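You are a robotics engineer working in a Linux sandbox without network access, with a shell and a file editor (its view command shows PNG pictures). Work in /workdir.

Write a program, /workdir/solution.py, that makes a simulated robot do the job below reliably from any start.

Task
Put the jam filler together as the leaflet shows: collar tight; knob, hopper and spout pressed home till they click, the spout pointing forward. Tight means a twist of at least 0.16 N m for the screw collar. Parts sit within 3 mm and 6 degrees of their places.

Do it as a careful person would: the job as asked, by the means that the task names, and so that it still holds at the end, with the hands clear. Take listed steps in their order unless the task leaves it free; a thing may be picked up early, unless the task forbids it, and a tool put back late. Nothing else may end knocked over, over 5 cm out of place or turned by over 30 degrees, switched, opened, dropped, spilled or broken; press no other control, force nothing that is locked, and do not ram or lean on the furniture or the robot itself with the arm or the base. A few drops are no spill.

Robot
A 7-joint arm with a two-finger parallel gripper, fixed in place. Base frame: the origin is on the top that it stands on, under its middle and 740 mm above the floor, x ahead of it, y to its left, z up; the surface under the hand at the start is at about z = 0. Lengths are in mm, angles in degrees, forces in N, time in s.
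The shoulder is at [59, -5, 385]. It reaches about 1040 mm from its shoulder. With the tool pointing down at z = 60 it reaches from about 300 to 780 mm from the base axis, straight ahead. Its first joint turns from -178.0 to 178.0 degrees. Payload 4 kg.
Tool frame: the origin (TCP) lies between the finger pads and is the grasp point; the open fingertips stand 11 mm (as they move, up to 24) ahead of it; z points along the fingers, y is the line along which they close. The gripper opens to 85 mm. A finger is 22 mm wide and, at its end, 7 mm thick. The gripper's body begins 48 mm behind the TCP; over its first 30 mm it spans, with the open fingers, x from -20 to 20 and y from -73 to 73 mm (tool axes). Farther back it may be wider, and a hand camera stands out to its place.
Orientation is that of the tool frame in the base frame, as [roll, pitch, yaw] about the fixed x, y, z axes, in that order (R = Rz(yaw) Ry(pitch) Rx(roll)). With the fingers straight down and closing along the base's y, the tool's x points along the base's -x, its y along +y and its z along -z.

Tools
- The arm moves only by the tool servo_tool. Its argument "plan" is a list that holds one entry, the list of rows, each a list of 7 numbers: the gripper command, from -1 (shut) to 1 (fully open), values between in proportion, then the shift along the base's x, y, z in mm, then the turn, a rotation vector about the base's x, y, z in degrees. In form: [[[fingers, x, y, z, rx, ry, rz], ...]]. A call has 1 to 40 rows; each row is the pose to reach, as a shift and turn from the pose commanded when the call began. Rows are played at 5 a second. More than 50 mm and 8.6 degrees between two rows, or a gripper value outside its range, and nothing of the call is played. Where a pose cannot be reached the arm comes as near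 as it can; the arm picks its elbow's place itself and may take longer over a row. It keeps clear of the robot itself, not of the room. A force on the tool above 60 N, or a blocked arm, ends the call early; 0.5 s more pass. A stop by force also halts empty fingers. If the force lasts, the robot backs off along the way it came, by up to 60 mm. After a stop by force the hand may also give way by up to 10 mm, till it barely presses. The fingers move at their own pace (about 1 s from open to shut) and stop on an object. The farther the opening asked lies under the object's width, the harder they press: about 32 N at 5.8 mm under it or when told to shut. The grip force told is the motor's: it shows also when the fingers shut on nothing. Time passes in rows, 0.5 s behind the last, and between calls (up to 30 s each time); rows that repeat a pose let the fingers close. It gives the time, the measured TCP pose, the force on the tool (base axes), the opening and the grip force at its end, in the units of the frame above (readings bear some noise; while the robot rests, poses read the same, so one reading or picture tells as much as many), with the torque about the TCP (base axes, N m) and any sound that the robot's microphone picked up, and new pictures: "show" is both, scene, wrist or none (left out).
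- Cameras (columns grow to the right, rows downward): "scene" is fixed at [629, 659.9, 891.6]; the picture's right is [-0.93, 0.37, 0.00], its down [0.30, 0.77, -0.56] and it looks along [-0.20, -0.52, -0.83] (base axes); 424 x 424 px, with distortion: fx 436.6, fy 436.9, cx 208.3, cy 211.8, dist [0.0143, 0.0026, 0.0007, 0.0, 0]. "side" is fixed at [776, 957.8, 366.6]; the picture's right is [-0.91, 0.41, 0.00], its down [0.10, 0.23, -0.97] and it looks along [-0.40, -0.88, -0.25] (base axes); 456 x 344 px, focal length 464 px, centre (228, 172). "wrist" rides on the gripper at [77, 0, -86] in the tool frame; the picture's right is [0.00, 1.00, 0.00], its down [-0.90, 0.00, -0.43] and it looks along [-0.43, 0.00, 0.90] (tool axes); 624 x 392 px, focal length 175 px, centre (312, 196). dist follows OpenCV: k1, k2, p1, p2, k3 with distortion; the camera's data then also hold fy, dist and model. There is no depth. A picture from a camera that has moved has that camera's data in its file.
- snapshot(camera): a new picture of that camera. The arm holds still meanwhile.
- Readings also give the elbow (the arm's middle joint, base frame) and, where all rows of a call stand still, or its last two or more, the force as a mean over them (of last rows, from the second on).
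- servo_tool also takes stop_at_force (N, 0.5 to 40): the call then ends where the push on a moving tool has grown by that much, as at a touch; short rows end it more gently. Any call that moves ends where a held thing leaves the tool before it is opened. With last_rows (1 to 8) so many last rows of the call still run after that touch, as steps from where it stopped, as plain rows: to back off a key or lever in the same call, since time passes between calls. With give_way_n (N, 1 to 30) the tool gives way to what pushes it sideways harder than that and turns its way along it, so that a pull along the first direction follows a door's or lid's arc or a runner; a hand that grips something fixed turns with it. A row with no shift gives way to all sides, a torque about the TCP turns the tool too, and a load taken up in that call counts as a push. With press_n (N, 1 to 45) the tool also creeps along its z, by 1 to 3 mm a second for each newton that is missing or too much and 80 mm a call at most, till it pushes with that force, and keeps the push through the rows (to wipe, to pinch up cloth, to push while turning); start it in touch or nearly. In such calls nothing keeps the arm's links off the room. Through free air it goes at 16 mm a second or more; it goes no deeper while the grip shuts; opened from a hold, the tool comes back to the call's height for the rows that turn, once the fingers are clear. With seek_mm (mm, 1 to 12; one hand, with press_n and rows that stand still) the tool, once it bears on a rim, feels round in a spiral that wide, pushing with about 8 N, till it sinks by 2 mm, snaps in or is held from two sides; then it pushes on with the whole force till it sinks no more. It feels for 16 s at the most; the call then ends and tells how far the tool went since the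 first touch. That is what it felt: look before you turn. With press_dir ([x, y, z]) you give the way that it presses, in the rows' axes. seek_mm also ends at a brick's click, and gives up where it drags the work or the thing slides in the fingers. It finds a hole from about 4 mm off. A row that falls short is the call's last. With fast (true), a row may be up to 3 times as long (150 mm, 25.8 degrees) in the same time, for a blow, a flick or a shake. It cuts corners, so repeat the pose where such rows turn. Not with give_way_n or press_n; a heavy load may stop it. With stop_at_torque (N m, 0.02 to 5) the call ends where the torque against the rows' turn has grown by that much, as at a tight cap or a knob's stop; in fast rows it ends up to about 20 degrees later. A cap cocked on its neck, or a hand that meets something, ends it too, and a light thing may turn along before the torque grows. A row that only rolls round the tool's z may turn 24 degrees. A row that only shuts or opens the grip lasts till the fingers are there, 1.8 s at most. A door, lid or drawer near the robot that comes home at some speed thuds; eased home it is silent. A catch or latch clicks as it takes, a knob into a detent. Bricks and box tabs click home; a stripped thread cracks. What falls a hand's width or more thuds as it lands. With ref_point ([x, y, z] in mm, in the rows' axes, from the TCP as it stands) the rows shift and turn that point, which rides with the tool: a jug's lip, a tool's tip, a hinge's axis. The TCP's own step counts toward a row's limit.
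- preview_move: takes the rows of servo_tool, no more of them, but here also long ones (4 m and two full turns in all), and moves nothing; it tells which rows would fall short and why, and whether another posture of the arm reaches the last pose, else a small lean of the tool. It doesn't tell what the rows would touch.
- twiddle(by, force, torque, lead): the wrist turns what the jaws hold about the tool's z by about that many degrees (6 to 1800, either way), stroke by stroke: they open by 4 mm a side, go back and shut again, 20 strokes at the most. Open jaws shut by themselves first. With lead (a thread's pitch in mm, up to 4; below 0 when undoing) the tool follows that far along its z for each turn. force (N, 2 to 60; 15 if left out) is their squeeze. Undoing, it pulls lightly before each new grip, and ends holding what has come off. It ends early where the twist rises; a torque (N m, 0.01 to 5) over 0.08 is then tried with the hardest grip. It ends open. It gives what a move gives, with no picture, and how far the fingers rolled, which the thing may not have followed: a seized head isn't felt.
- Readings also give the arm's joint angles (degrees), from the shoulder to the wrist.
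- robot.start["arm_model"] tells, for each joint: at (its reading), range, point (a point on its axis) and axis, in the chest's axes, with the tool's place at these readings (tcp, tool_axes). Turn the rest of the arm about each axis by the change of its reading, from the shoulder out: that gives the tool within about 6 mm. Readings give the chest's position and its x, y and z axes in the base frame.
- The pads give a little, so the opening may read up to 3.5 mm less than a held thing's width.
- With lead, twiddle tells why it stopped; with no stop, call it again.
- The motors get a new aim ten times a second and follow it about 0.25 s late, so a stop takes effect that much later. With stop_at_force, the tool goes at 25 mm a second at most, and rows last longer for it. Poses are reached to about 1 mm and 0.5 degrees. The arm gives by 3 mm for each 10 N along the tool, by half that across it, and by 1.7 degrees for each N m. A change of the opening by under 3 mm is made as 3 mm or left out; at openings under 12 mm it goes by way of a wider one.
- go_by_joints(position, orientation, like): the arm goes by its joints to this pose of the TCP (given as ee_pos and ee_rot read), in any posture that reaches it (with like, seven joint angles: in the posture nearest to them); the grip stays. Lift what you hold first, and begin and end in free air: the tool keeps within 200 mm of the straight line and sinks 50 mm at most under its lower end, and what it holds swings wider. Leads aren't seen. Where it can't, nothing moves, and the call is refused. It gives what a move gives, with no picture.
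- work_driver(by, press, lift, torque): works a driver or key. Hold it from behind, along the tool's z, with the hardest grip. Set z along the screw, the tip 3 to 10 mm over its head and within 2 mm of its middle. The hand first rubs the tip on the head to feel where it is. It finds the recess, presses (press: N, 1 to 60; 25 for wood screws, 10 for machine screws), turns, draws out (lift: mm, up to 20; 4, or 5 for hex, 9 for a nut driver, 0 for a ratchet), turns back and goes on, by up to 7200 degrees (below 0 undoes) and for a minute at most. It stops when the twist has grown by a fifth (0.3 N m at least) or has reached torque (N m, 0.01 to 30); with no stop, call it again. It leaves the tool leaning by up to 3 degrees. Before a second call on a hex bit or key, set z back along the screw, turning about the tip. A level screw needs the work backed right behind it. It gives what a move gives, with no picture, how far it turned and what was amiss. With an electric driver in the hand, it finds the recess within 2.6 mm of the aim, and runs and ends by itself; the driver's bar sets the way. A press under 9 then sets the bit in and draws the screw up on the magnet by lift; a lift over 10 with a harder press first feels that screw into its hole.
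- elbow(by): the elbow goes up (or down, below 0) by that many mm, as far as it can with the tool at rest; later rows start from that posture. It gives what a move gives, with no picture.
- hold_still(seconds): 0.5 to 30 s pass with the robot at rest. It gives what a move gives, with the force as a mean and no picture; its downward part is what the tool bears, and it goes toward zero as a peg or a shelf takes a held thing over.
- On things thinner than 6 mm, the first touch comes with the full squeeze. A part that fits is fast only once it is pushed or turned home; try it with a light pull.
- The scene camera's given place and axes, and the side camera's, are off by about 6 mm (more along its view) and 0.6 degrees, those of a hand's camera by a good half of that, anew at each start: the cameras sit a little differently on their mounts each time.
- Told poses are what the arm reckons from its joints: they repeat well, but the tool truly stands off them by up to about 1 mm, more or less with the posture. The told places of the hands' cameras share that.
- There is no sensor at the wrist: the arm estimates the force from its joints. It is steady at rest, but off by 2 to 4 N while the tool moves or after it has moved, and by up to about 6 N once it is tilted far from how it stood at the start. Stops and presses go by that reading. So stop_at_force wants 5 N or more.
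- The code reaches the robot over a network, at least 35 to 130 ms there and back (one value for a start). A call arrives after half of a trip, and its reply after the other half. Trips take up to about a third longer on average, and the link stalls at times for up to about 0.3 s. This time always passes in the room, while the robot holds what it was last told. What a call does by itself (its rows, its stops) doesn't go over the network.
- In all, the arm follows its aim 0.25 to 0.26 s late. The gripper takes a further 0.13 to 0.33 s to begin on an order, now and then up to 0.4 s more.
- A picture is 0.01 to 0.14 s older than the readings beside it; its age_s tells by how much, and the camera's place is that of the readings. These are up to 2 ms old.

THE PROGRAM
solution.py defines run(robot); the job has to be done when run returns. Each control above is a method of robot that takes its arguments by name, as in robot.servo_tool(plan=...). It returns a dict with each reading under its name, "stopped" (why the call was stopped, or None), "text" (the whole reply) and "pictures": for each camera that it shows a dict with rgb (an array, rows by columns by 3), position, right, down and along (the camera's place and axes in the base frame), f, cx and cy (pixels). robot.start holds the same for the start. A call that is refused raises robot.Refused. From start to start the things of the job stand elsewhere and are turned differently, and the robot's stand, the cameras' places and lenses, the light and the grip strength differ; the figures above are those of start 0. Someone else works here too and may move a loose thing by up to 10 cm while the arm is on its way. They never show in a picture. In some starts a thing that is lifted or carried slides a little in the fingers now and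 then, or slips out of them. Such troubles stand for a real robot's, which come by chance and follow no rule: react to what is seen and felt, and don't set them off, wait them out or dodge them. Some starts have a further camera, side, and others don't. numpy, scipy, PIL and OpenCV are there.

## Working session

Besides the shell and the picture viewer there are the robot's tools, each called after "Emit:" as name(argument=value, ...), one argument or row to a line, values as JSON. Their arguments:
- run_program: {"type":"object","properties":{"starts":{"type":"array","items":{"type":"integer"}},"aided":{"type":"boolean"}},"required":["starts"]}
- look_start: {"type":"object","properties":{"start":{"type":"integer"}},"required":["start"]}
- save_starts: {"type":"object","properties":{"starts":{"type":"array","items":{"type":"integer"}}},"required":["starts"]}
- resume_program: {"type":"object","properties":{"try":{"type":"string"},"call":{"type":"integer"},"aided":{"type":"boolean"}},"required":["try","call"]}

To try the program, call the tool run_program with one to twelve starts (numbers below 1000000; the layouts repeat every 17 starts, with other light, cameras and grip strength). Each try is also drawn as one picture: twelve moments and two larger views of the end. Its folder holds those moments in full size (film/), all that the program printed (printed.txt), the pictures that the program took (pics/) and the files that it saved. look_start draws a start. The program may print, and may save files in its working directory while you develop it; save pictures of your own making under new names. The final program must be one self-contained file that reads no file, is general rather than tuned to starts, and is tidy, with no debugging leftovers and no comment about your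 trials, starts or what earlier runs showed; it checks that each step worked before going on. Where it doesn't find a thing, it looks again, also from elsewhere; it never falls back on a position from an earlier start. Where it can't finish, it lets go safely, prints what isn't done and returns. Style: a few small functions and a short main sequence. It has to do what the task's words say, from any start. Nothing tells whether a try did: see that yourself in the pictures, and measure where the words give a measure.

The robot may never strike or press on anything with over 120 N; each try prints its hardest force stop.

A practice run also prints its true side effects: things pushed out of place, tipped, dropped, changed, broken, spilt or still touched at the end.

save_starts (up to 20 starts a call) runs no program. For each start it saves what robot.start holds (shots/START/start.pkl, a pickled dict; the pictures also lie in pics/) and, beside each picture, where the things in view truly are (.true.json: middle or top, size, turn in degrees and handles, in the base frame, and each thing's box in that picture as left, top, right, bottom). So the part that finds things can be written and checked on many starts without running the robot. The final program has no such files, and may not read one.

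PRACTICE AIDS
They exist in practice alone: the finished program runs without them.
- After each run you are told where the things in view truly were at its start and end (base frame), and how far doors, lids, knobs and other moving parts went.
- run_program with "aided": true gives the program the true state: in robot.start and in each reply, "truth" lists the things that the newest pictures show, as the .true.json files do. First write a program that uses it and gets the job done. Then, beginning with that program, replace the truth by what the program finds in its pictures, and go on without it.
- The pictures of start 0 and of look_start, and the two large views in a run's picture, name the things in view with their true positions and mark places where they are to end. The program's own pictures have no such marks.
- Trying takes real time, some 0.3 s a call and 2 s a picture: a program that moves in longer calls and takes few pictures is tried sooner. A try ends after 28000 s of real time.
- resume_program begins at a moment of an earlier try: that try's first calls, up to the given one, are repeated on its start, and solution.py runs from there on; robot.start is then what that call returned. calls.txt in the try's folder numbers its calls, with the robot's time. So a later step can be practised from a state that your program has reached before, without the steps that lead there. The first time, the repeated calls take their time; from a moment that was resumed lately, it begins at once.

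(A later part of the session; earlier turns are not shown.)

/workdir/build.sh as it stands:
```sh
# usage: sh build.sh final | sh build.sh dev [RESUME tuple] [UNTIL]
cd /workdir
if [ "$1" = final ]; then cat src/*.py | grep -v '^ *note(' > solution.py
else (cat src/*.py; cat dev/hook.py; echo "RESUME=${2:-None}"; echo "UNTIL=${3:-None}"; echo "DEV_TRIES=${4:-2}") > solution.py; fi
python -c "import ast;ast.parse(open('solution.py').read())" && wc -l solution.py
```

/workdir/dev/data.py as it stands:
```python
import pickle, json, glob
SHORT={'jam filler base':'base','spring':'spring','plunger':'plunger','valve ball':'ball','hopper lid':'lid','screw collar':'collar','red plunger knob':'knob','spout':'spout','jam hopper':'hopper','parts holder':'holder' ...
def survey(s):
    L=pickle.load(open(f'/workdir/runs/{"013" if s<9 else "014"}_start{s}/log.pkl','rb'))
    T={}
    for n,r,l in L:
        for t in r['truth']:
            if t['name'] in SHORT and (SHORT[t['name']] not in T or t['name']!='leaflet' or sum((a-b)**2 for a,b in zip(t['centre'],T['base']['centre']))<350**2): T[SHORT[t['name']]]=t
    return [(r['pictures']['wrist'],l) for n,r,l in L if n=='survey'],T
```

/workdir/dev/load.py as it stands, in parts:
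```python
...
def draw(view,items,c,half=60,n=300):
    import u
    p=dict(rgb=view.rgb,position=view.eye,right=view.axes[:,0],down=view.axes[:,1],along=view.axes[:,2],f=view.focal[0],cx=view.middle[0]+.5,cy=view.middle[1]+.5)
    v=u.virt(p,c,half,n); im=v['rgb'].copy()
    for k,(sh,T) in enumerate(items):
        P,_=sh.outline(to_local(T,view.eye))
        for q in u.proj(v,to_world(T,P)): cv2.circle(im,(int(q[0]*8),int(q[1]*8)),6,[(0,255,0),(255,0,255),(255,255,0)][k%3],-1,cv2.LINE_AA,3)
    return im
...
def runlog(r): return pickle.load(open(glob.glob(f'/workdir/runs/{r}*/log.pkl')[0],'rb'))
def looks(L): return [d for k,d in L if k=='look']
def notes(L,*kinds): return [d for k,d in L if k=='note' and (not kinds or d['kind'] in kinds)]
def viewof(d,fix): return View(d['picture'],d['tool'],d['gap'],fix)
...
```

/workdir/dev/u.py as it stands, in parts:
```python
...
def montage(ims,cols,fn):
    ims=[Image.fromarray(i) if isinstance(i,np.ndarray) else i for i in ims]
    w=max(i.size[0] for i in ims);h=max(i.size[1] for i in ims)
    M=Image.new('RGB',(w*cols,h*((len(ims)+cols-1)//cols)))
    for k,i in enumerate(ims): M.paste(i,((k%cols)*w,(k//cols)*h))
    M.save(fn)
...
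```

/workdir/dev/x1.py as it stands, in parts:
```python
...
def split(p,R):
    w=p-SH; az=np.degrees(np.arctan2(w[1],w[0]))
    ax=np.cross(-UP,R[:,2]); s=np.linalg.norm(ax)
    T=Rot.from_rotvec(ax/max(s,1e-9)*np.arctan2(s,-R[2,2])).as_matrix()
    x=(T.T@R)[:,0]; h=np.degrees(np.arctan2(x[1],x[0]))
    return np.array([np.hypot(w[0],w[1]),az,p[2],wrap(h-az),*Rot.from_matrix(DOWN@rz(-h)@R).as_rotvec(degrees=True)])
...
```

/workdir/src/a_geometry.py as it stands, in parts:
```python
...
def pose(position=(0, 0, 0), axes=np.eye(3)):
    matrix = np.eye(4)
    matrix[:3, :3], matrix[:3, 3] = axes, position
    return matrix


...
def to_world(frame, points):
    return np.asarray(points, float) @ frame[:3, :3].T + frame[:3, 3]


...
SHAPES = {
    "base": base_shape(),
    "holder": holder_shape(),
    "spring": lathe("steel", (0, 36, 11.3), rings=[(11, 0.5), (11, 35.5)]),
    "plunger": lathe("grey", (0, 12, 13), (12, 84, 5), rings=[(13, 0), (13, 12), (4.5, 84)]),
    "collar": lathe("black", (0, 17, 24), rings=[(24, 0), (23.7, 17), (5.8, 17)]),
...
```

```bash
cd /workdir && cat src/g_job.py
```

```text
# ---------------------------------------------------------------- looking

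# The least evidence for a thing in pictures from the survey's height, and from close by.
ENOUGH = {"base": (0.15, 0.15), "holder": (0.15, 0.15), "hopper": (0.2, 0.2), "lid": (0.25, 0.25), "collar": (0.2, 0.2),
          "knob": (0.25, 0.25), "ball": (0.15, 0.15), "plunger": (0.16, 0.16), "spout": (0.05, 0.08), "spring": (0.04, 0.06)}


def likely_middles(picture):
    """Places on the top round which the fixed camera sees most red and blue, the best first."""
    view, steps = View(picture), np.arange(-900, 901, 6)
    grid = np.stack(np.meshgrid(steps, steps, [10]), -1)[:, :, 0] + SHOULDER * X
    radius = np.linalg.norm((grid - SHOULDER)[..., :2], axis=2)
    weight = cv2.GaussianBlur(view.sample(view.paint("red") + view.paint("blue"), grid) * (radius < 900), (0, 0), 20)
    while True:
        middle = grid.reshape(-1, 3)[(weight * (radius > 250)).argmax()]
        weight[np.linalg.norm(grid - middle, axis=2) < 250] = 0
        yield middle


def overview(arm, scene, middle, spread):
    """Pictures from high up, from a ring round a place."""
    ring = [(-1, -0.8, -110), (0, -1.2, -75), (0.9, -0.6, -35), (0.1, 0, 0), (0.9, 0.6, 35), (0, 1.2, 75), (-1, 0.8, 110)]
    views = []
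    for out, aside, twist in ring[::-1] if arm.roll > 0 else ring:
        axes = hand_axes(bearing(middle - SHOULDER) + twist)
        place = middle + turn(bearing(middle - SHOULDER) * Z) @ [out * spread, aside * spread, 0] - axes @ CAMERA
        c = raised(polar(pose(place, axes), twist), 310)
        arm.travel(from_polar(np.r_[np.clip(c[0], 280, 670), c[1:]]), scene)
        views.append(arm.look())
    return views


def take_stock(scene, views, middle, names, fallen):
    """Searches the views for things and notes those that show."""
    for name in names:
        frame, evidence = search(name, views, scene, middle, 430, fallen)[0]
        note("survey", name, frame, evidence)
        if evidence > ENOUGH[name][0]:
            scene.frames[name] = frame


def recalibrate(arm, views):
    """Corrects the hand camera's place by the views. Returns the spots that show in two of them."""
    pairs = feature_matches(views)
    arm.fix = arm.fix + calibrate(pairs)
    for view in views:
        view.correct(arm.fix)
    points, miss, sine = triangulate(pairs)
    return points[(abs(miss) < 1) & (sine > 0.12)]


def survey(arm, scene):
    """Finds the job's things and what else stands about."""
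    arm.grip(85)
    for middle in islice(likely_middles(arm.robot.start["pictures"]["scene"]), 4):
        views = overview(arm, scene, middle, 150)
        scene.others = STAND + find_leaflet(recalibrate(arm, views))
        scene.views, scene.clutter = views, cKDTree(np.r_[find_clutter(views, middle), scene.clutter.data])
        take_stock(scene, views, middle, ["base"], False)
        if "base" in scene.frames:
            take_stock(scene, views, middle, [name for name in ENOUGH if name != "base"], False)
            close = look_at(arm, scene, to_world(scene.frames["base"], [0, -70, 20]), 4)
            scene.others = STAND + find_leaflet(recalibrate(arm, views + close))
            return refit_base(arm, scene, close)
    raise Trouble("the filler's base wasn't found")


def look_at(arm, scene, point, count):
    views = []
    for _ in range(count):
        arm.travel(viewpoint(scene, arm, point, views), scene)
        views.append(arm.look())
    return views


def heart_of(scene, name):
    return to_world(scene.frames[name], SHAPES[name].heart)


def locate(arm, scene, name):
    """Finds a loose part from close by, searching wider where it isn't where it was."""
    for spread in (110, 190, 60, 230, 150):
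        if name not in scene.frames:
            middle = to_world(scene.frames["base"], -60 * Y)
            take_stock(scene, overview(arm, scene, middle, spread), middle, [name], True)
        if name in scene.frames:
            place = heart_of(scene, name)
            views = look_at(arm, scene, place, 3 if name == "spout" else 2)
            frame, evidence = search(name, views, scene, place, 60 if name == "spout" else 20)[0]
            note("close", name, frame, evidence)
            if evidence < ENOUGH[name][1]:
                frame, evidence = search(name, views, scene, place, 180, True)[0]
                note("wider", name, frame, evidence)
            scene.frames[name] = frame
            if evidence < ENOUGH[name][1]:
                del scene.frames[name]
            elif np.linalg.norm(heart_of(scene, name) - place) < 50:
                return
    raise Trouble(f"the {name} wasn't found")


def refit_base(arm, scene, views):
    """Takes the base's place, and with it that of the parts on it, from new views."""
    old, shape = scene.frames["base"], SHAPES["base"]
    covers = [(SHAPES[name], scene.frames[name]) for name in scene.fitted]
    covers += [(SHAPES[arm.held], arm.tool @ arm.hold)] if arm.held else []
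    frame, evidence = fit(shape, old, views, np.r_[freedom_of(shape, old, True), [[0, 0, 1, 0, 0, 0]]], covers)
    note("refit", "base", frame, evidence)
    if evidence < 0.25:
        frame, evidence = search("base", views, scene, old[:3, 3], 150)[0]
        note("wider", "base", frame, evidence)
        if evidence < ENOUGH["base"][1]:
            raise Trouble("the base isn't in sight")
    for name in ["base", *scene.fitted]:
        scene.frames[name] = frame @ np.linalg.inv(old) @ scene.frames[name]


def refit_held(arm, view):
    """Takes from a view how the held part sits in the fingers."""
    x, y, z = arm.tool[:3, :3].T
    frame, none = arm.tool @ arm.hold, np.zeros(3)
    freedom = [[*1.5 * x, *none], [*2 * z, *none], [*0.4 * y, *none], [*none, *2 * y]]
    freedom += [[*none, *5 * frame[:3, 2]]] * (arm.held == "spout")
    frame, evidence = fit(SHAPES[arm.held], frame, [view], np.array(freedom), stiffness=0.03 if arm.held == "spring" else 0.002)
    note("held", arm.held, frame, evidence, arm.tool @ arm.hold)
    arm.hold = np.linalg.inv(arm.tool) @ frame


# ---------------------------------------------------------------- handling

# In the base's frame, whose front faces -y: a part's x, and the heights of its foot
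# where it meets its seat, where it is let go and where it ends.
Seat = namedtuple("Seat", "x mouth free end")
SEATS = {"spring": Seat(24, 105, 88, 45), "plunger": Seat(24, 105, 81, 81), "collar": Seat(24, 152, 99, 93.5),
         "knob": Seat(24, 165, 153, 153), "spout": Seat(72, 60, 46.5, 44), "ball": Seat(-56, 66, 62, 26),
         "hopper": Seat(-56, 60, 45, 45), "lid": Seat(-56, 145, 138, 138)}
ON_ROD = ("collar", "knob")


def seat_frame(scene, name, height, spin=0):
    return scene.frames["base"] @ pose((SEATS[name].x, 0, height), turn(spin * Z))


def seat_plan(scene, name, frame):
    """How to take a part from a frame to its seat. The spout's nozzle has to stay off the barrel."""
    spins = np.arange(-45, 196, 15) if name == "spout" else np.arange(0, 360, 15)
    goals = np.array([seat_frame(scene, name, SEATS[name].free, spin) for spin in spins])
    return best_plan(scene, name, frame, goals, (name == "spout") * ((spins != 0) * 3 + abs(spins) / 60))


def pick(arm, scene, name, grasp):
    """Takes a part, after a last look from right above it, and lifts it clear."""
    shape, frame = SHAPES[name], scene.frames[name]
    tool = frame @ grasp.tool
    lowest = to_world(tool, np.concatenate(finger_links(grasp.width))[:, :])[:, 2].min()
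    above = (to_world(frame, shape.skin)[:, 2].max() - lowest + 18) * Z
    arm.grip(grasp.width + OPEN_BY)
    arm.travel(moved(tool, above), scene)
    view = arm.look()
    seen, evidence = fit(shape, frame, [view], freedom_of(shape, frame, True) / 2, scene.things([name]))
    note("hover", name, seen, evidence, frame)
    if evidence < 0.1 or np.linalg.norm(to_world(seen, shape.heart) - heart_of(scene, name)) > 5:
        raise Trouble(f"the {name} isn't where it was")
    if arm.line(moved(tool, 8 * Z), stop_at_force=10) or arm.line(tool, 4, stop_at_force=10):
        raise Trouble(f"the fingers met something on the way to the {name}")
    arm.settle(tool)
    arm.grip(0)
    if abs(arm.gap - grasp.width) > 4:
        raise Trouble(f"the fingers closed to {arm.gap} mm on the {name}")
    hold = np.linalg.inv(arm.tool) @ frame
    arm.held, arm.hold = name, moved(hold, Y * (np.linalg.inv(grasp.tool)[1, 3] - hold[1, 3]))
    arm.line(moved(arm.tool, 30 * Z), 10)


def let_go(arm, scene):
    """Opens the fingers a little and draws them up clear of the part."""
    name, arm.held = arm.held, None
    scene.frames[name] = arm.tool @ arm.hold
    arm.grip(arm.gap + RELEASE_BY)
    arm.line(moved(arm.tool, 40 * Z), 10)


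def aim(arm, scene, name, spin):
    """Brings the held part right over its seat. Returns the tool's pose for letting it go."""
    seat = SEATS[name]
    arm.travel(seat_frame(scene, name, seat.mouth + 55, spin) @ np.linalg.inv(arm.hold), scene)
    for height in (seat.mouth + 14, seat.mouth + 3):
        view = arm.look()
        refit_held(arm, view)
        refit_base(arm, scene, [view])
        tool = seat_frame(scene, name, height, spin) @ np.linalg.inv(arm.hold)
        if name in ON_ROD:
            tool = moved(tool, (to_world(scene.frames["plunger"], 84 * Z) - to_world(tool @ arm.hold, 0 * Z)) * [1, 1, 0])
        arm.travel(tool, scene) if np.linalg.norm((tool - arm.tool)[:2, 3]) > 10 else arm.line(tool)
    return moved(tool, (seat.free - height) * Z)


def lower(arm, name, tool):
    """Lowers the held part into its seat. If it bears on the rim, tries beside it or feels for the opening."""
    seat, (x, y) = SEATS[name], unit(tool[:3, :2].T * [1, 1, 0])
    depth = seat.mouth - seat.free
    for a, b in ((0, 0), (1, 0), (-1, 0), (0, 1), (0, -1), (2, 0), (-2, 0)) if name in ON_ROD else ((0, 0), (2, 0)):
        goal = moved(tool, 1.2 * (a * x + b * y))
        arm.settle(moved(goal, (depth + 3) * Z))
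        stopped = arm.line(moved(goal, -1.5 * Z), 4, stop_at_force=7)
        note("lower", name, arm.tool @ arm.hold, arm.tool[2, 3] - tool[2, 3], text=f"{bool(stopped)} {a, b} {(arm.tool - goal)[:2, 3].round(1)}")
        if arm.tool[2, 3] - tool[2, 3] > min(7, depth / 2) and name not in ON_ROD:
            arm.follow([arm.tool] * 3, press_n=10, press_dir=[0, 0, -1], seek_mm=4)
            note("seek", name, arm.tool @ arm.hold, arm.tool[2, 3] - tool[2, 3], text=f"{(arm.tool - goal)[:2, 3].round(1)}")
        if arm.tool[2, 3] - tool[2, 3] <= min(7, depth / 2):
            return
        arm.line(moved(arm.tool, (tool[2, 3] + depth + 4 - arm.tool[2, 3]) * Z))
    raise Trouble(f"the {name} doesn't go in")


def push_till_click(arm, name):
    for force in (24, 34):
        if not arm.clicked:
            arm.follow([arm.tool] * 8, press_n=force, press_dir=[0, 0, -1])
            note("push", name, arm.tool, force, text=f"{arm.clicked} {arm.reply['ft_force']}")


def check_seated(arm, scene, name, height):
    """Looks whether a part sits in its seat with its foot at a height, and notes how it sits."""
    shape, spin = SHAPES[name], bearing((np.linalg.inv(scene.frames["base"]) @ scene.frames[name])[:3, 0])
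    scene.frames[name] = seat_frame(scene, name, height, spin)
    views = look_at(arm, scene, to_world(scene.frames[name], shape.skin[:, 2].max() * Z), 2)
    refit_base(arm, scene, views)
    expected = seat_frame(scene, name, height, spin)
    covers = [(SHAPES[other], scene.frames[other]) for other in ["base", *scene.fitted] if other != name]
    frame, evidence = fit(shape, expected, views, freedom_of(shape, expected, False) / 2, covers, 0.001)
    note("seated", name, frame, evidence, expected)
    return frame


def put(arm, scene, name):
    """Puts a loose part into its seat."""
    locate(arm, scene, name)
    plan = seat_plan(scene, name, scene.frames[name])
    if plan is None or plan.cost > 25:
        plan = move_aside(arm, scene, name, plan)
    note("plan", name, plan.goal, plan.cost, text=f"tilt {angle_between((plan.goal @ plan.grasp.tool)[:3, 2], -Z):.0f} width {plan.grasp.width} rank {plan.grasp.cost}")
    spin = bearing((np.linalg.inv(scene.frames["base"]) @ plan.goal)[:3, 0])
    pick(arm, scene, name, plan.grasp)
    arm.clicked = False
    lower(arm, name, aim(arm, scene, name, spin))
    if name == "knob":
        push_till_click(arm, name)
    let_go(arm, scene)
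    scene.frames[name] = check_seated(arm, scene, name, SEATS[name].free if name == "collar" else SEATS[name].end)
    scene.fitted.append(name)


def free_spot(scene, name):
    """A bare, roomy place on the top, within easy reach and near the base."""
    steps = np.arange(-350, 351, 10)
    grid = np.stack(np.meshgrid(steps, steps, [0]), -1)[:, :, 0] + scene.frames["base"][:3, 3]
    bare = np.max([view.sample(view.paint("pale"), grid) for view in scene.views], 0) > 0.5
    room = np.minimum(cv2.distanceTransform(np.pad(bare, 1).astype(np.uint8), cv2.DIST_L2, 3)[1:-1, 1:-1] * 10 - 30,
                      scene.clearance(grid + 12 * Z, [name], 120))
    reach = np.linalg.norm((grid - SHOULDER)[..., :2], axis=2)
    return grid.reshape(-1, 3)[(room - np.maximum(abs(reach - 480) - 100, 0) / 2).argmax()]


def lay_down(arm, scene, frame):
    """Sets the held part down on the top."""
    tool = frame @ np.linalg.inv(arm.hold)
    arm.travel(moved(tool, 30 * Z), scene)
    arm.line(moved(tool, -1 * Z), 3, stop_at_force=7)
    let_go(arm, scene)


def move_aside(arm, scene, name, direct):
    """Lays a part down anew so that it can be taken to its seat. Returns the plan for that."""
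    spot, options = free_spot(scene, name), []
    for frame in rests(name, True)[::1 if SHAPES[name].round else 2]:
        onward = abs(frame[2, 1]) < 0.5 and seat_plan(scene, name, moved(frame, spot))
        options += [(onward.cost, moved(frame, spot))] if onward else []
    plan = options and best_plan(scene, name, scene.frames[name], np.array([o[1] for o in options]), np.array([o[0] for o in options]))
    if direct and (not plan or direct.cost < plan.cost + 5):
        return direct
    if not plan:
        raise Trouble(f"the {name} can't be grasped where it lies")
    note("aside", name, plan.goal, plan.cost, text=f"width {plan.grasp.width} rank {plan.grasp.cost}")
    pick(arm, scene, name, plan.grasp)
    lay_down(arm, scene, plan.goal)
    raise Trouble(f"the {name} has been laid down anew")


def upright_hand(scene, name, point, width, opening, headings, tilts=(0,)):
    """The easiest tool pose with the fingers down and their tips at a point."""
    axes = [hand_axes(bearing(scene.frames["base"][:3, 0]) + heading, tilt) for heading in headings for tilt in tilts]
    tools = np.array([pose(point - fingertip(width) * a[:, 2], a) for a in axes])
    costs = strain(scene, tools, width, opening, name) + abs(posture(tools)[0]) / 100
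    if costs.min() == np.inf:
        raise Trouble(f"the {name} can't be reached")
    return tools[costs.argmin()]


def tighten(arm, scene, name):
    """Screws the collar down till it is tight."""
    tool = upright_hand(scene, name, seat_frame(scene, name, scene.frames[name][2, 3] + 4)[:3, 3], 49, 63, range(0, 360, 15))
    arm.grip(63)
    arm.travel(moved(tool, 70 * Z), scene)
    if arm.line(tool, stop_at_force=10):
        raise Trouble("the fingers met something on the way to the collar")
    arm.settle(tool)
    for _ in range(4):
        reply = arm.note(arm.robot.twiddle(by=720, force=30, torque=0.3, lead=3))
        note("twiddle", name, arm.tool, arm.tool[2, 3], text=reply["text"][-200:])
        if reply["stopped"]:
            break
    arm.opening = arm.gap
    arm.line(moved(arm.tool, 75 * Z))
    scene.frames[name] = check_seated(arm, scene, name, SEATS[name].end)
    if "twist" not in (reply["stopped"] or ""):
        raise Trouble("the collar isn't tight")


def point_forward(arm, scene, name):
    """Turns the loose spout by its nozzle till it points forward."""
    for _ in range(4):
        local = np.linalg.inv(scene.frames["base"]) @ scene.frames[name]
        spin = wrap(bearing(local[:3, 0]) - 75) + 75
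        if abs(spin) < 2.5:
            return
        arc = np.array([seat_frame(scene, name, SEATS[name].end, s) for s in np.linspace(spin, 0, int(abs(spin) / 5) + 2)])
        options = [grasp for radius in (32, 45) for grasp in pinches(np.array([0, -radius, 52]), X, 8, 6, 0) if grasp.tool[2, 2] < -0.8]
        costs = np.array([strain(scene, arc @ grasp.tool, 8, 22, name) for grasp in options])
        reached = (np.cumsum(costs, 1) < np.inf).sum(1)
        best = min(range(len(options)), key=lambda i: (-reached[i], costs[i, :reached[i]].sum()))
        if reached[best] < 2:
            raise Trouble("the spout's nozzle can't be reached")
        tools = arc[:reached[best]] @ options[best].tool
        note("turn", name, arc[0], spin, text=f"{reached[best]} of {len(arc)}")
        arm.grip(22)
        arm.travel(moved(tools[0], 30 * Z), scene)
        if arm.line(tools[0], 5, stop_at_force=10):
            raise Trouble("the fingers met something on the way to the nozzle")
        arm.grip(0)
        arm.follow([*tools, tools[-1]])
        arm.settle(tools[-1])
        arm.held, arm.hold = name, np.linalg.inv(options[best].tool)
        let_go(arm, scene)
        scene.frames[name] = check_seated(arm, scene, name, SEATS[name].end)
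    raise Trouble("the spout doesn't point forward")


def press_home(arm, scene, name):
    """Presses the spout on its bend, or the hopper on its floor, with shut fingers till it clicks."""
    if arm.clicked:
        return
    spot, headings = ((0, -6, 58), (0, 180)) if name == "spout" else ((0, 0, 42.5), range(0, 360, 15))
    tool = upright_hand(scene, name, to_world(seat_frame(scene, name, SEATS[name].end), spot), 0, 0, headings, (0, -5, 5))
    above = moved(tool, (25 if name == "spout" else 80) * Z)
    arm.grip(0)
    arm.travel(above, scene)
    arm.line(moved(tool, 8 * Z), stop_at_force=10)
    arm.settle(moved(tool, 8 * Z))
    arm.line(moved(tool, -4 * Z), 2, stop_at_force=7)
    push_till_click(arm, name)
    arm.line(above)
    if not arm.clicked:
        raise Trouble(f"the {name} didn't click")


TRIES = 5
STEPS = [(put, "spring"), (put, "plunger"), (put, "collar"), (tighten, "collar"), (put, "knob"),
         (put, "spout"), (point_forward, "spout"), (press_home, "spout"),
         (put, "ball"), (put, "hopper"), (press_home, "hopper"), (put, "lid")]


def back_off(arm, scene):
    """Sets down what is held and takes the hand up."""
    if arm.held:
        frame = arm.tool @ arm.hold
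        arm.line(moved(arm.tool, 30 * Z))
        spot = free_spot(scene, arm.held)
        lay_down(arm, scene, moved(frame, spot - frame[:3, 3] * [1, 1, 0] - to_world(frame, SHAPES[arm.held].skin)[:, 2].min() * Z))
    arm.grip(max(arm.gap + RELEASE_BY, 40))
    arm.line(moved(arm.tool, np.clip(220 - arm.tool[2, 3], 20, 80) * Z))


def persist(step, arm, scene, name):
    """Does a step, trying again after trouble. Tells whether it worked."""
    for _ in range(TRIES):
        try:
            step(arm, scene, name)
            return True
        except Trouble as trouble:
            print(f"{step.__name__} {name}: {trouble}")
            back_off(arm, scene)
    return False


def run(robot):
    arm, scene = Arm(robot), Scene()
    survey(arm, scene)
    for index, (step, name) in enumerate(STEPS):
        if not persist(step, arm, scene, name):
            print("Not done:", ", ".join(f"{step.__name__} {name}" for step, name in STEPS[index:]))
            return
    arm.line(moved(arm.tool, 50 * Z))
    print("The jam filler is put together.")
```

```bash
cd /workdir && ls runs | tail -8 && grep -e '^---' runs/016_start10/trace.txt && sh build.sh dev "('016_start2',172)" None 2
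```

```text
014_start13
014_start14
014_start15
014_start16
014_start9
015_start2
016_start10
016_start2
--- 23 put spring
--- 52 put plunger
--- 81 put collar
--- 119 tighten collar
--- 132 put knob
--- 159 put spout
1264 solution.py
```

Emit:
resume_program(
  try="016_start2",
  call=172,
  aided=true,
)

```text
start 2: the program ran to its end; ended at 462 s after 36 calls; force stops 0; side effects: filler spout is still touched; picture: runs/017_start2/film.png
truly, at the start (base frame, mm): jam filler base middle [512.0, 37.0, 53.0], turned -133.0 degrees; spring middle [399.0, 178.0, 18.0], turned -157.0 degrees; plunger middle [340.0, -16.0, 42.0], turned -50.0 degrees; valve ball middle [430.0, -96.0, 9.0], turned 115.0 degrees; hopper lid middle [470.0, 218.0, 17.0], turned 45.0 degrees; screw collar middle [373.0, 107.0, 9.0], turned 21.0 degrees; red plunger knob middle [318.0, -84.0, 14.0], turned 166.0 degrees; spout middle [509.0, 317.0, 7.0], turned -57.0 degrees; jam hopper middle [696.0, 136.0, 60.0], turned 45.0 degrees; parts holder middle [643.0, 188.0, 13.0], turned -135.0 degrees; leaflet middle [626.0, -175.0, 133.0], turned -135.0 degrees
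truly, at the end (base frame, mm): jam filler base middle [512.0, 37.0, 53.0], turned -133.0 degrees; spring middle [494.0, 21.0, 63.0], turned -172.0 degrees; plunger middle [495.0, 19.0, 123.0], turned -32.0 degrees; valve ball middle [430.0, -96.0, 9.0], turned 115.0 degrees; hopper lid middle [470.0, 218.0, 17.0], turned 45.0 degrees; screw collar middle [495.0, 19.0, 102.0], turned 27.0 degrees; red plunger knob middle [495.0, 19.0, 167.0], turned 168.0 degrees; spout middle [374.0, 190.0, 244.0], turned -148.0 degrees; jam hopper middle [696.0, 136.0, 60.0], turned 45.0 degrees; parts holder middle [643.0, 188.0, 13.0], turned -135.0 degrees; gingerbread chimney middle [283.0, -184.0, 20.0], turned -135.0 degrees; gingerbread roof middle [176.0, -128.0, 10.0], turned -135.0 degrees; leaflet middle [626.0, -175.0, 133.0], turned -135.0 degrees
p,arm,scene,name)
  File "solution.py", line 1188, in persist
    back_off(arm, scene)
    ~~~~~~~~^^^^^^^^^^^^
  File "solution.py", line 1175, in back_off
    lay_down(arm, scene, moved(frame, spot - frame[:3, 3] * [1, 1, 0] - to_world(frame, SHAPES[arm.held].skin)[:, 2].min() * Z))
    ~~~~~~~~^^^^^^^^^^^^^^^^^^^^^^^^^^^^^^^^^^^^^^^^^^^^^^^^^^^^^^^^^^^^^^^^^^^^^^^^^^^^^^^^^^^^^^^^^^^^^^^^^^^^^^^^^^^^^^^^^^^^
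  File "solution.py", line 1064, in lay_down
    arm.travel(moved(tool, 30 * Z), scene)
    ~~~~~~~~~~^^^^^^^^^^^^^^^^^^^^^^^^^^^^
  File "solution.py", line 693, in travel
    raise Trouble(f"the arm didn't get there ({stopped})")
<run_path>.Trouble: the arm didn't get there (None)
```

```bash
cd /workdir && cut -c1-260 runs/017_start2/trace.txt | head -40; cat runs/017_start2/calls.txt | tail -38 | cut -c1-150
```

```text
--- 172 put spout
178 399s close spout 0.17 err [ 1.6 -0.5 -0.5] tilt 89/90 yaw 7.5 
178 399s plan spout 11.56  tilt 45 width 22 rank 1.0
181 406s hover spout 0.26 err [ 1.8 -0.4 -0.5] tilt 89/90 yaw 8.1 d [0.1 0.1 0. ] 
191 424s held spout 0.35 err [ 2.6  3.1 -0.9] tilt 1/1 yaw -2.5 d [2.3 2.2 0.7] 
191 425s refit base 0.44 err [-0.6 -1.3  0.9] tilt 0/0 yaw -0.0 
193 427s held spout 0.30 err [ 4.3  6.9 -1.8] tilt 0/1 yaw -2.0 d [ 2.3  3.1 -0.8] 
193 427s refit base 0.41 err [-1.3 -2.3  0.5] tilt 0/0 yaw 0.0 
198 434s lower spout 11.84  True (0, 0) [ 0.4 -0.4]
199 471s seek spout 11.04  [-0.8 -0.7]
204 481s lower spout 11.24  True (2, 0) [ 0.  -0.3]
205 519s seek spout 10.74  [0.9 0.6]
put spout: the spout doesn't go in
Traceback (most recent call last):
  File "solution.py", line 1184, in persist
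    step(arm, scene, name)
    ~~~~^^^^^^^^^^^^^^^^^^
  File "solution.py", line 1042, in put
    lower(arm, name, aim(arm, scene, name, spin))
    ~~~~~^^^^^^^^^^^^^^^^^^^^^^^^^^^^^^^^^^^^^^^^
  File "solution.py", line 1009, in lower
    raise Trouble(f"the {name} doesn't go in")
<run_path>.Trouble: the spout doesn't go in

During handling of the above exception, another exception occurred:

Traceback (most recent call last):
  File "solution.py", line 1257, in run
    try: _run(_Robot(robot))
         ~~~~^^^^^^^^^^^^^^^
  File "solution.py", line 1196, in run
    if not persist(step, arm, scene, name):
           ~~~~~~~^^^^^^^^^^^^^^^^^^^^^^^^
  File "solution.py", line 1241, in persist
    return _persist(step,arm,scene,name)
  File "solution.py", line 1188, in persist
    back_off(arm, scene)
    ~~~~~~~~^^^^^^^^^^^^
  File "solution.py", line 1175, in back_off
    lay_down(arm, scene, moved(frame, spot - frame[:3, 3] * [1, 1, 0] - to_world(frame, SHAPES[arm.held].skin)[:, 2].min() * Z))
171 370.5 s servo_tool
172 370.5 s snapshot
173 374.4 s servo_tool
174 374.4 s snapshot
175 377.3 s servo_tool
176 377.4 s snapshot
177 379.6 s servo_tool
178 379.7 s snapshot
179 384.7 s servo_tool
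180 388.3 s servo_tool
181 388.3 s snapshot
182 390.4 s servo_tool
183 391.5 s servo_tool
184 392.4 s servo_tool
185 393.4 s servo_tool
186 394.3 s servo_tool
187 395.8 s servo_tool
188 397.2 s servo_tool
189 405.8 s servo_tool
190 406.8 s servo_tool
191 406.8 s snapshot
192 408.4 s servo_tool
193 408.5 s snapshot
194 409.7 s servo_tool
195 410.6 s servo_tool
196 411.6 s servo_tool
197 412.5 s servo_tool
198 413.8 s servo_tool
199 430.9 s servo_tool
200 431.9 s servo_tool
201 432.8 s servo_tool
202 433.7 s servo_tool
203 434.7 s servo_tool
204 436.0 s servo_tool
205 453.1 s servo_tool
206 454.0 s servo_tool
207 455.2 s servo_tool
208 462.0 s servo_tool
```

View /workdir/runs/017_start2/film.png

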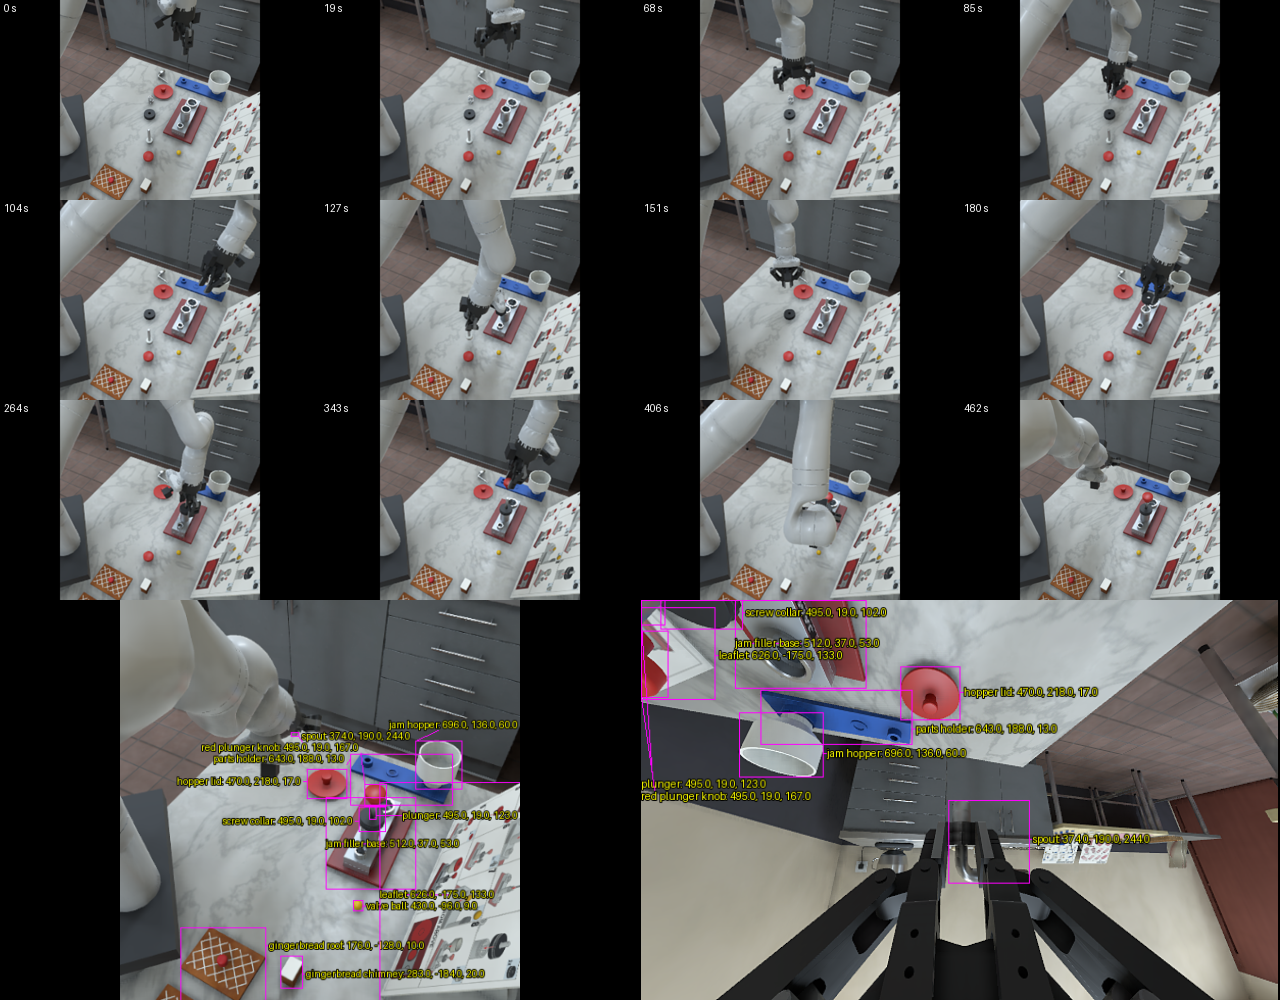

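```bash
cd /workdir && cat > dev/t10.py <<'E'
exec(open('/workdir/dev/load.py').read())
L=runlog(sys.argv[1]); D=looks(L); ims=[]
for n in notes(L,'held'):
    if n['name'] not in sys.argv[2].split(','): continue
    d=[d for d in D if d['call']==n['call']][0]; v=viewof(d,n['fix']); sh=SHAPES[n['name']]
    c=to_world(n['before'],sh.heart); h=max(40,sh.size*.9)
    ims+=[draw(v,[],c,h,400),draw(v,[(sh,n['before'])],c,h,400),draw(v,[(sh,n['frame'])],c,h,400)]
montage(ims,3,'v/a.png')
E
python dev/t10.py 017_start2 spout
```

```text
(no output)
```

View /workdir/v/a.png

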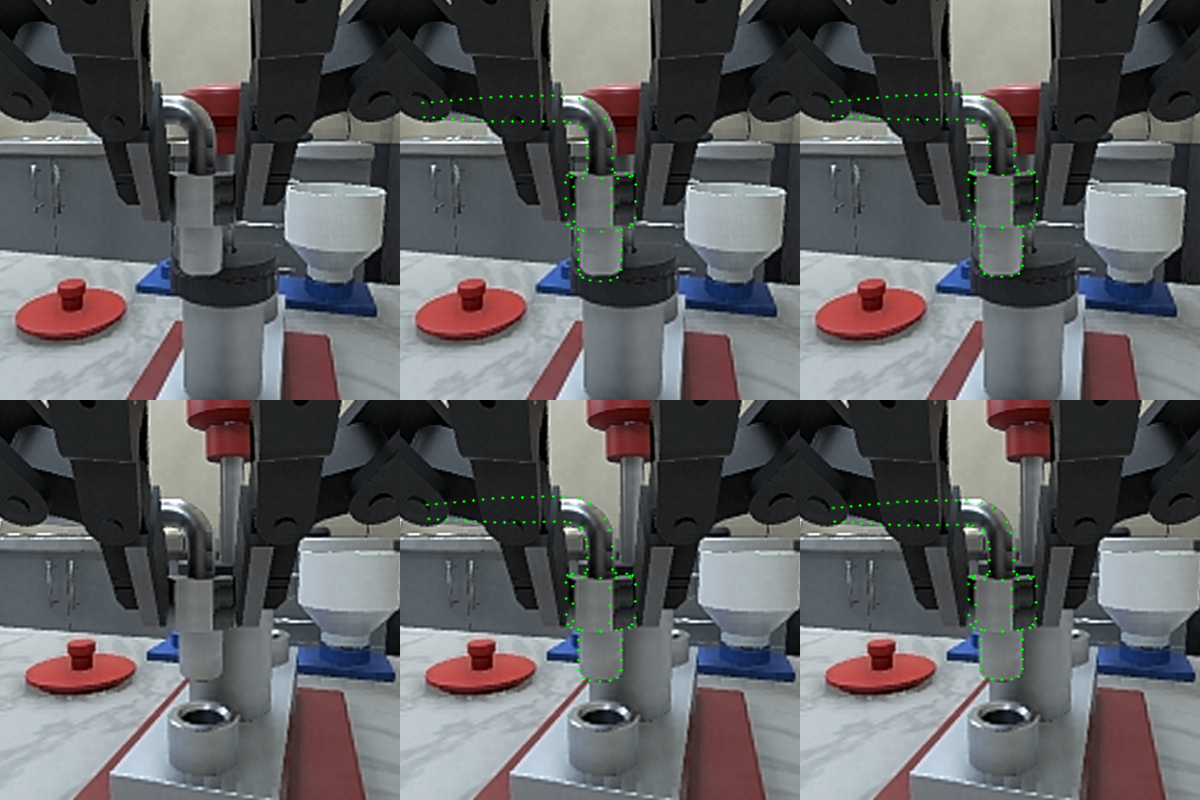

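```bash
cd /workdir && for s in 2 10; do grep -E 'held|refit|lower|seek|hover|close|seated' runs/016_start$s/trace.txt | cut -c1-130; echo; done
```

```text
 23 118s refit base 0.42 err [ 1.   0.6 -0.1] tilt 0/0 yaw -0.1 
 27 128s close spring 0.16 err [2.2 1.2 0. ] tilt 0/0 
 30 134s hover spring 0.35 err [ 2.4 -0.2  0. ] tilt 0/0 d [ 0.2 -1.3  0. ] 
 39 151s held spring 0.34 err [ 2.7  0.2 -0.1] tilt 0/0 d [-0.6  0.1  0. ] 
 39 151s refit base 0.49 err [ 1.   0.7 -0.1] tilt 0/0 yaw -0.0 
 41 154s held spring 0.40 err [ 1.8  0.6 -0.2] tilt 1/1 d [-0.4  0.1 -0.2] 
 41 155s refit base 0.48 err [0.9 0.8 0.3] tilt 0/0 yaw 0.1 
 46 164s lower spring -1.29  False (0, 0) [-0.6  0.2]
 52 175s refit base 0.48 err [1.2 0.7 0.1] tilt 0/0 yaw -0.1 
 52 175s seated spring 0.38 err [2.5 3.1 1. ] tilt 3/0 d [0.5 4.  0.4] 
 56 186s close plunger 0.34 err [0.1 0.3 0. ] tilt 0/0 
 59 191s hover plunger 0.35 err [0.6 0.2 0. ] tilt 0/0 d [ 0.5 -0.1  0. ] 
 68 206s held plunger 0.32 err [-0.4  0.1 -0.7] tilt 1/0 d [-0.8  0.3 -0.7] 
 68 206s refit base 0.50 err [1.3 0.9 0.1] tilt 0/0 yaw 0.0 
 70 210s held plunger 0.32 err [-1.6 -0.3 -1.5] tilt 1/0 d [-1.1 -0.4 -1.3] 
 70 210s refit base 0.49 err [ 1.3  0.8 -0.1] tilt 0/0 yaw 0.1 
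 75 219s lower plunger -1.79  False (0, 0) [-0.5 -0.3]
 81 230s refit base 0.48 err [ 1.2  0.9 -0.2] tilt 0/0 yaw -0.1 
 81 230s seated plunger 0.31 err [ 0.   0.8 -0.3] tilt 2/0 d [-0.8 -0.6 -0.6] 
 85 242s close collar 0.51 err [ 1.7  0.6 -0.5] tilt 0/0 
 88 249s hover collar 0.56 err [ 1.5  0.4 -0.5] tilt 0/0 d [-0.2 -0.2  0. ] 
 97 263s held collar 0.50 err [-0.7 -0.2 -0.7] tilt 0/0 d [-1.7 -0.6 -0.9] 
 97 263s refit base 0.52 err [1.2 0.6 0.8] tilt 0/0 yaw -0.0 
 99 266s held collar 0.48 err [-0.5  0.  -2.1] tilt 0/0 d [ 0.3 -0.  -0.9] 
 99 267s refit base 0.50 err [1.7 0.7 0.4] tilt 0/0 yaw -0.1 
104 274s lower collar 45.71  True (0, 0) [ 0.6 -0.3]
109 282s lower collar 45.71  True (1, 0) [0.3 0. ]
114 292s lower collar -1.69  False (-1, 0) [-0.   0.6]
120 305s refit base 0.41 err [1.1 1.  0. ] tilt 0/0 yaw -0.0 
120 305s seated collar 0.42 err [1.8 0.9 0.4] tilt 4/0 d [ 0.1 -0.5 -5.1] 
133 457s refit base 0.50 err [ 0.7  0.6 -0.3] tilt 0/0 yaw -0.0 
133 457s seated collar 0.52 err [ 1.1  0.7 -0.8] tilt 3/0 d [-0.3 -0.4 -1. ] 
137 467s close knob 0.45 err [1.5 0.1 0. ] tilt 0/0 
140 473s hover knob 0.46 err [ 3.4 -0.6  0. ] tilt 0/0 d [ 1.9 -0.8  0. ] 
149 488s held knob 0.39 err [-0.9  0.5 -3.5] tilt 2/1 d [-1.8  1.  -3.2] 
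149 488s refit base 0.51 err [1.3 0.9 0.4] tilt 0/0 yaw -0.0 
151 491s held knob 0.40 err [-1.7  0.8 -3.7] tilt 0/2 d [-0.6  0.3 -0.7] 
151 491s refit base 0.49 err [ 0.8  0.9 -0.5] tilt 0/0 yaw 0.0 
155 497s lower knob 8.15  True (0, 0) [0.5 0.6]
160 505s lower knob 8.15  True (1, 0) [ 0.1 -0.4]
165 512s lower knob -1.35  False (-1, 0) [-0.1 -0.3]
172 528s refit base 0.49 err [1.3 0.7 0.3] tilt 0/0 yaw -0.1 
172 528s seated knob 0.43 err [ 1.2  0.9 -2.3] tilt 5/0 d [-0.6 -0.3 -3. ] 
178 543s close spout 0.17 err [ 1.8 -0.3 -0. ] tilt 88/90 yaw 10.3 
186 563s close spout 0.15 err [ 2.2 -0.3  0.9] tilt 89/90 yaw 10.1 

 23 121s refit base 0.40 err [-1.   1.1 -0.1] tilt 0/0 yaw 0.0 
 27 133s close spring 0.09 err [-0.3  1.2  0. ] tilt 0/0 
 30 141s hover spring 0.28 err [0.1 3.5 0. ] tilt 0/0 d [0.3 2.3 0. ] 
 39 162s held spring 0.34 err [-0.8  0.3  0.3] tilt 0/0 d [-0.5  0.6  0.7] 
 39 163s refit base 0.50 err [-1.3  0.8  0.1] tilt 0/0 yaw 0.1 
 41 166s held spring 0.36 err [-0.2  1.1  0.4] tilt 1/0 d [-0.1  0.3  0.2] 
 41 166s refit base 0.49 err [-1.2  1.   0.1] tilt 0/0 yaw 0.1 
 46 175s lower spring -1.44  False (0, 0) [-0.5 -0.4]
 52 185s refit base 0.48 err [-1.1  1.1 -0.1] tilt 0/0 yaw 0.1 
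 52 185s seated spring 0.30 err [ 1.9  5.2 -2.5] tilt 7/0 d [ 2.   3.2 -2.9] 
 56 195s close plunger 0.36 err [-0.8  1.7  0. ] tilt 0/0 
 59 201s hover plunger 0.37 err [-1.3  1.9  0. ] tilt 0/0 d [-0.5  0.2  0. ] 
 68 217s held plunger 0.28 err [-1.4  2.8 -1.7] tilt 1/0 d [-0.9  1.6 -1.9] 
 68 217s refit base 0.48 err [-1.3  1.   0.8] tilt 0/0 yaw 0.1 
 70 221s held plunger 0.35 err [-1.7  3.7 -3.3] tilt 0/0 d [ 0.   0.5 -1.5] 
 70 221s refit base 0.49 err [-1.1  0.8  0. ] tilt 0/0 yaw 0.1 
 75 231s lower plunger -1.73  False (0, 0) [-0.1 -0.3]
 81 241s refit base 0.48 err [-1.3  1.1  0.1] tilt 0/0 yaw 0.1 
 81 242s seated plunger 0.29 err [-0.7  2.1  2.7] tilt 3/0 d [-0.4  0.   2.1] 
 85 251s close collar 0.48 err [-0.7  1.7 -0.5] tilt 0/0 
 88 257s hover collar 0.04 err [ -6.1 -52.3  -0.5] tilt 0/0 d [  8.5 -27.    0. ] 
 94 267s close collar 0.44 err [-0.5  1.5 -0.5] tilt 0/0 
 97 273s hover collar 0.45 err [-0.3  1.7 -0.5] tilt 0/0 d [0.2 0.2 0. ] 
106 289s held collar 0.46 err [ 0.1 -0.1 -3.3] tilt 1/0 d [ 1.2 -1.1 -3.1] 
106 289s refit base 0.42 err [-1.   1.5 -0.2] tilt 0/0 yaw 0.0 
108 293s held collar 0.42 err [ 0.4 -0.3 -3.8] tilt 1/1 d [ 0.  -0.5 -0.7] 
108 293s refit base 0.42 err [-1.2  1.1 -0.6] tilt 0/0 yaw -0.1 
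113 305s lower collar -1.55  False (0, 0) [-0.2 -0.3]
119 317s refit base 0.40 err [-1.1  1.2 -1.1] tilt 0/0 yaw 0.0 
119 317s seated collar 0.44 err [-0.3  1.7 -0.6] tilt 4/0 d [-0.2 -0.6 -5.1] 
132 475s refit base 0.49 err [-1.2  1.   0.2] tilt 0/0 yaw 0.0 
132 475s seated collar 0.47 err [-0.8  1.8 -0.1] tilt 6/0 d [-0.6 -0.3 -0.8] 
136 486s close knob 0.43 err [-0.7  1.7  0. ] tilt 0/0 
139 492s hover knob 0.47 err [-0.1  2.7  0. ] tilt 0/0 d [0.6 1.  0. ] 
148 508s held knob 0.45 err [ 0.2 -0.1 -6.1] tilt 1/0 d [ 0.5 -1.6 -6. ] 
148 508s refit base 0.45 err [-1.2  1.1 -0.7] tilt 0/0 yaw 0.0 
150 511s held knob 0.45 err [ 0.4 -1.9 -7. ] tilt 1/0 d [ 0. -1. -1.] 
150 512s refit base 0.45 err [-1.   1.1 -0.3] tilt 0/0 yaw -0.0 
152 517s lower knob -1.11  False (0, 0) [-0.3 -0.1]
159 532s refit base 0.46 err [-1.   1.2  0.3] tilt 0/0 yaw 0.0 
159 532s seated knob 0.51 err [-0.2  2.2 -3.1] tilt 6/0 d [-0.2  1.1 -3.9] 
165 547s close spout 0.21 err [-1.5  0.8 -0.2] tilt 87/90 yaw 18.3 
173 569s close spout 0.22 err [-1.7  0.9 -0.4] tilt 88/90 yaw 16.6 
```

```bash
cd /workdir && cat > /tmp/a.py <<'E'
exec(open('/workdir/dev/load.py').read())
L=runlog('017_start2'); D=looks(L); ims=[]
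n=notes(L,'held')[-2]; F=n['frames']
for d in D[-2:]:
    v=viewof(d,n['fix'])
    K=F['base']@pose((24,0,153)); C=F['base']@pose((24,0,93.5))
    ims+=[draw(v,[(SHAPES['knob'],K)],K[:3,3]+10*Z,30,400)]
    ims+=[draw(v,[(SHAPES['collar'],C)],C[:3,3]+10*Z,35,400)]
for n in notes(L,'held'):
    if n['name'] in('knob','collar','plunger'):
        d=[d for d in D if d['call']==n['call']][0]; v=viewof(d,n['fix']); sh=SHAPES[n['name']]
        if n['call'] in(68,97,149): ims+=[draw(v,[(sh,n['before'])],to_world(n['before'],sh.heart),max(32,sh.size),400)]
n=[n for n in notes(L,'hover') if n['name']=='knob'][0]; d=[d for d in D if d['call']==n['call']][0]; v=viewof(d,n['fix']);ims+=[draw(v,[(SHAPES['knob'],n['before'])],to_world(n['before'],14*Z),32,400)]
montage(ims,4,'v/a.png')
E
python /tmp/a.py; python - <<'E'
import json
for t in json.load(open('/workdir/shots/2/pics/000_scene.true.json')) if 0 else []: pass
E
ls shots/2 shots/2/pics; python -c "
import json,glob
for f in glob.glob('/workdir/shots/2/**/*scene*.true.json',recursive=True):
    d=json.load(open(f)); d=d if isinstance(d,list) else d.get('things',d)
    for t in d: print(t['name'],t.get('size'))"
```

```text
shots/2:
pics
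start.pkl

shots/2/pics:
000_scene.json
000_scene.png
000_scene.true.json
000_side.json
000_side.png
000_side.true.json
000_wrist.json
000_wrist.png
000_wrist.true.json
jam filler base [200.0, 120.0, 105.0]
spring [24.0, 22.0, 36.0]
plunger [26.0, 26.0, 84.0]
valve ball [18.0, 18.0, 18.0]
hopper lid [92.0, 92.0, 34.0]
screw collar [49.0, 49.0, 17.0]
red plunger knob [38.0, 38.0, 28.0]
spout [20.0, 76.0, 58.0]
jam hopper [89.0, 89.0, 100.0]
parts holder [64.0, 230.0, 25.0]
leaflet [420.0, 193.0, 265.0]
```

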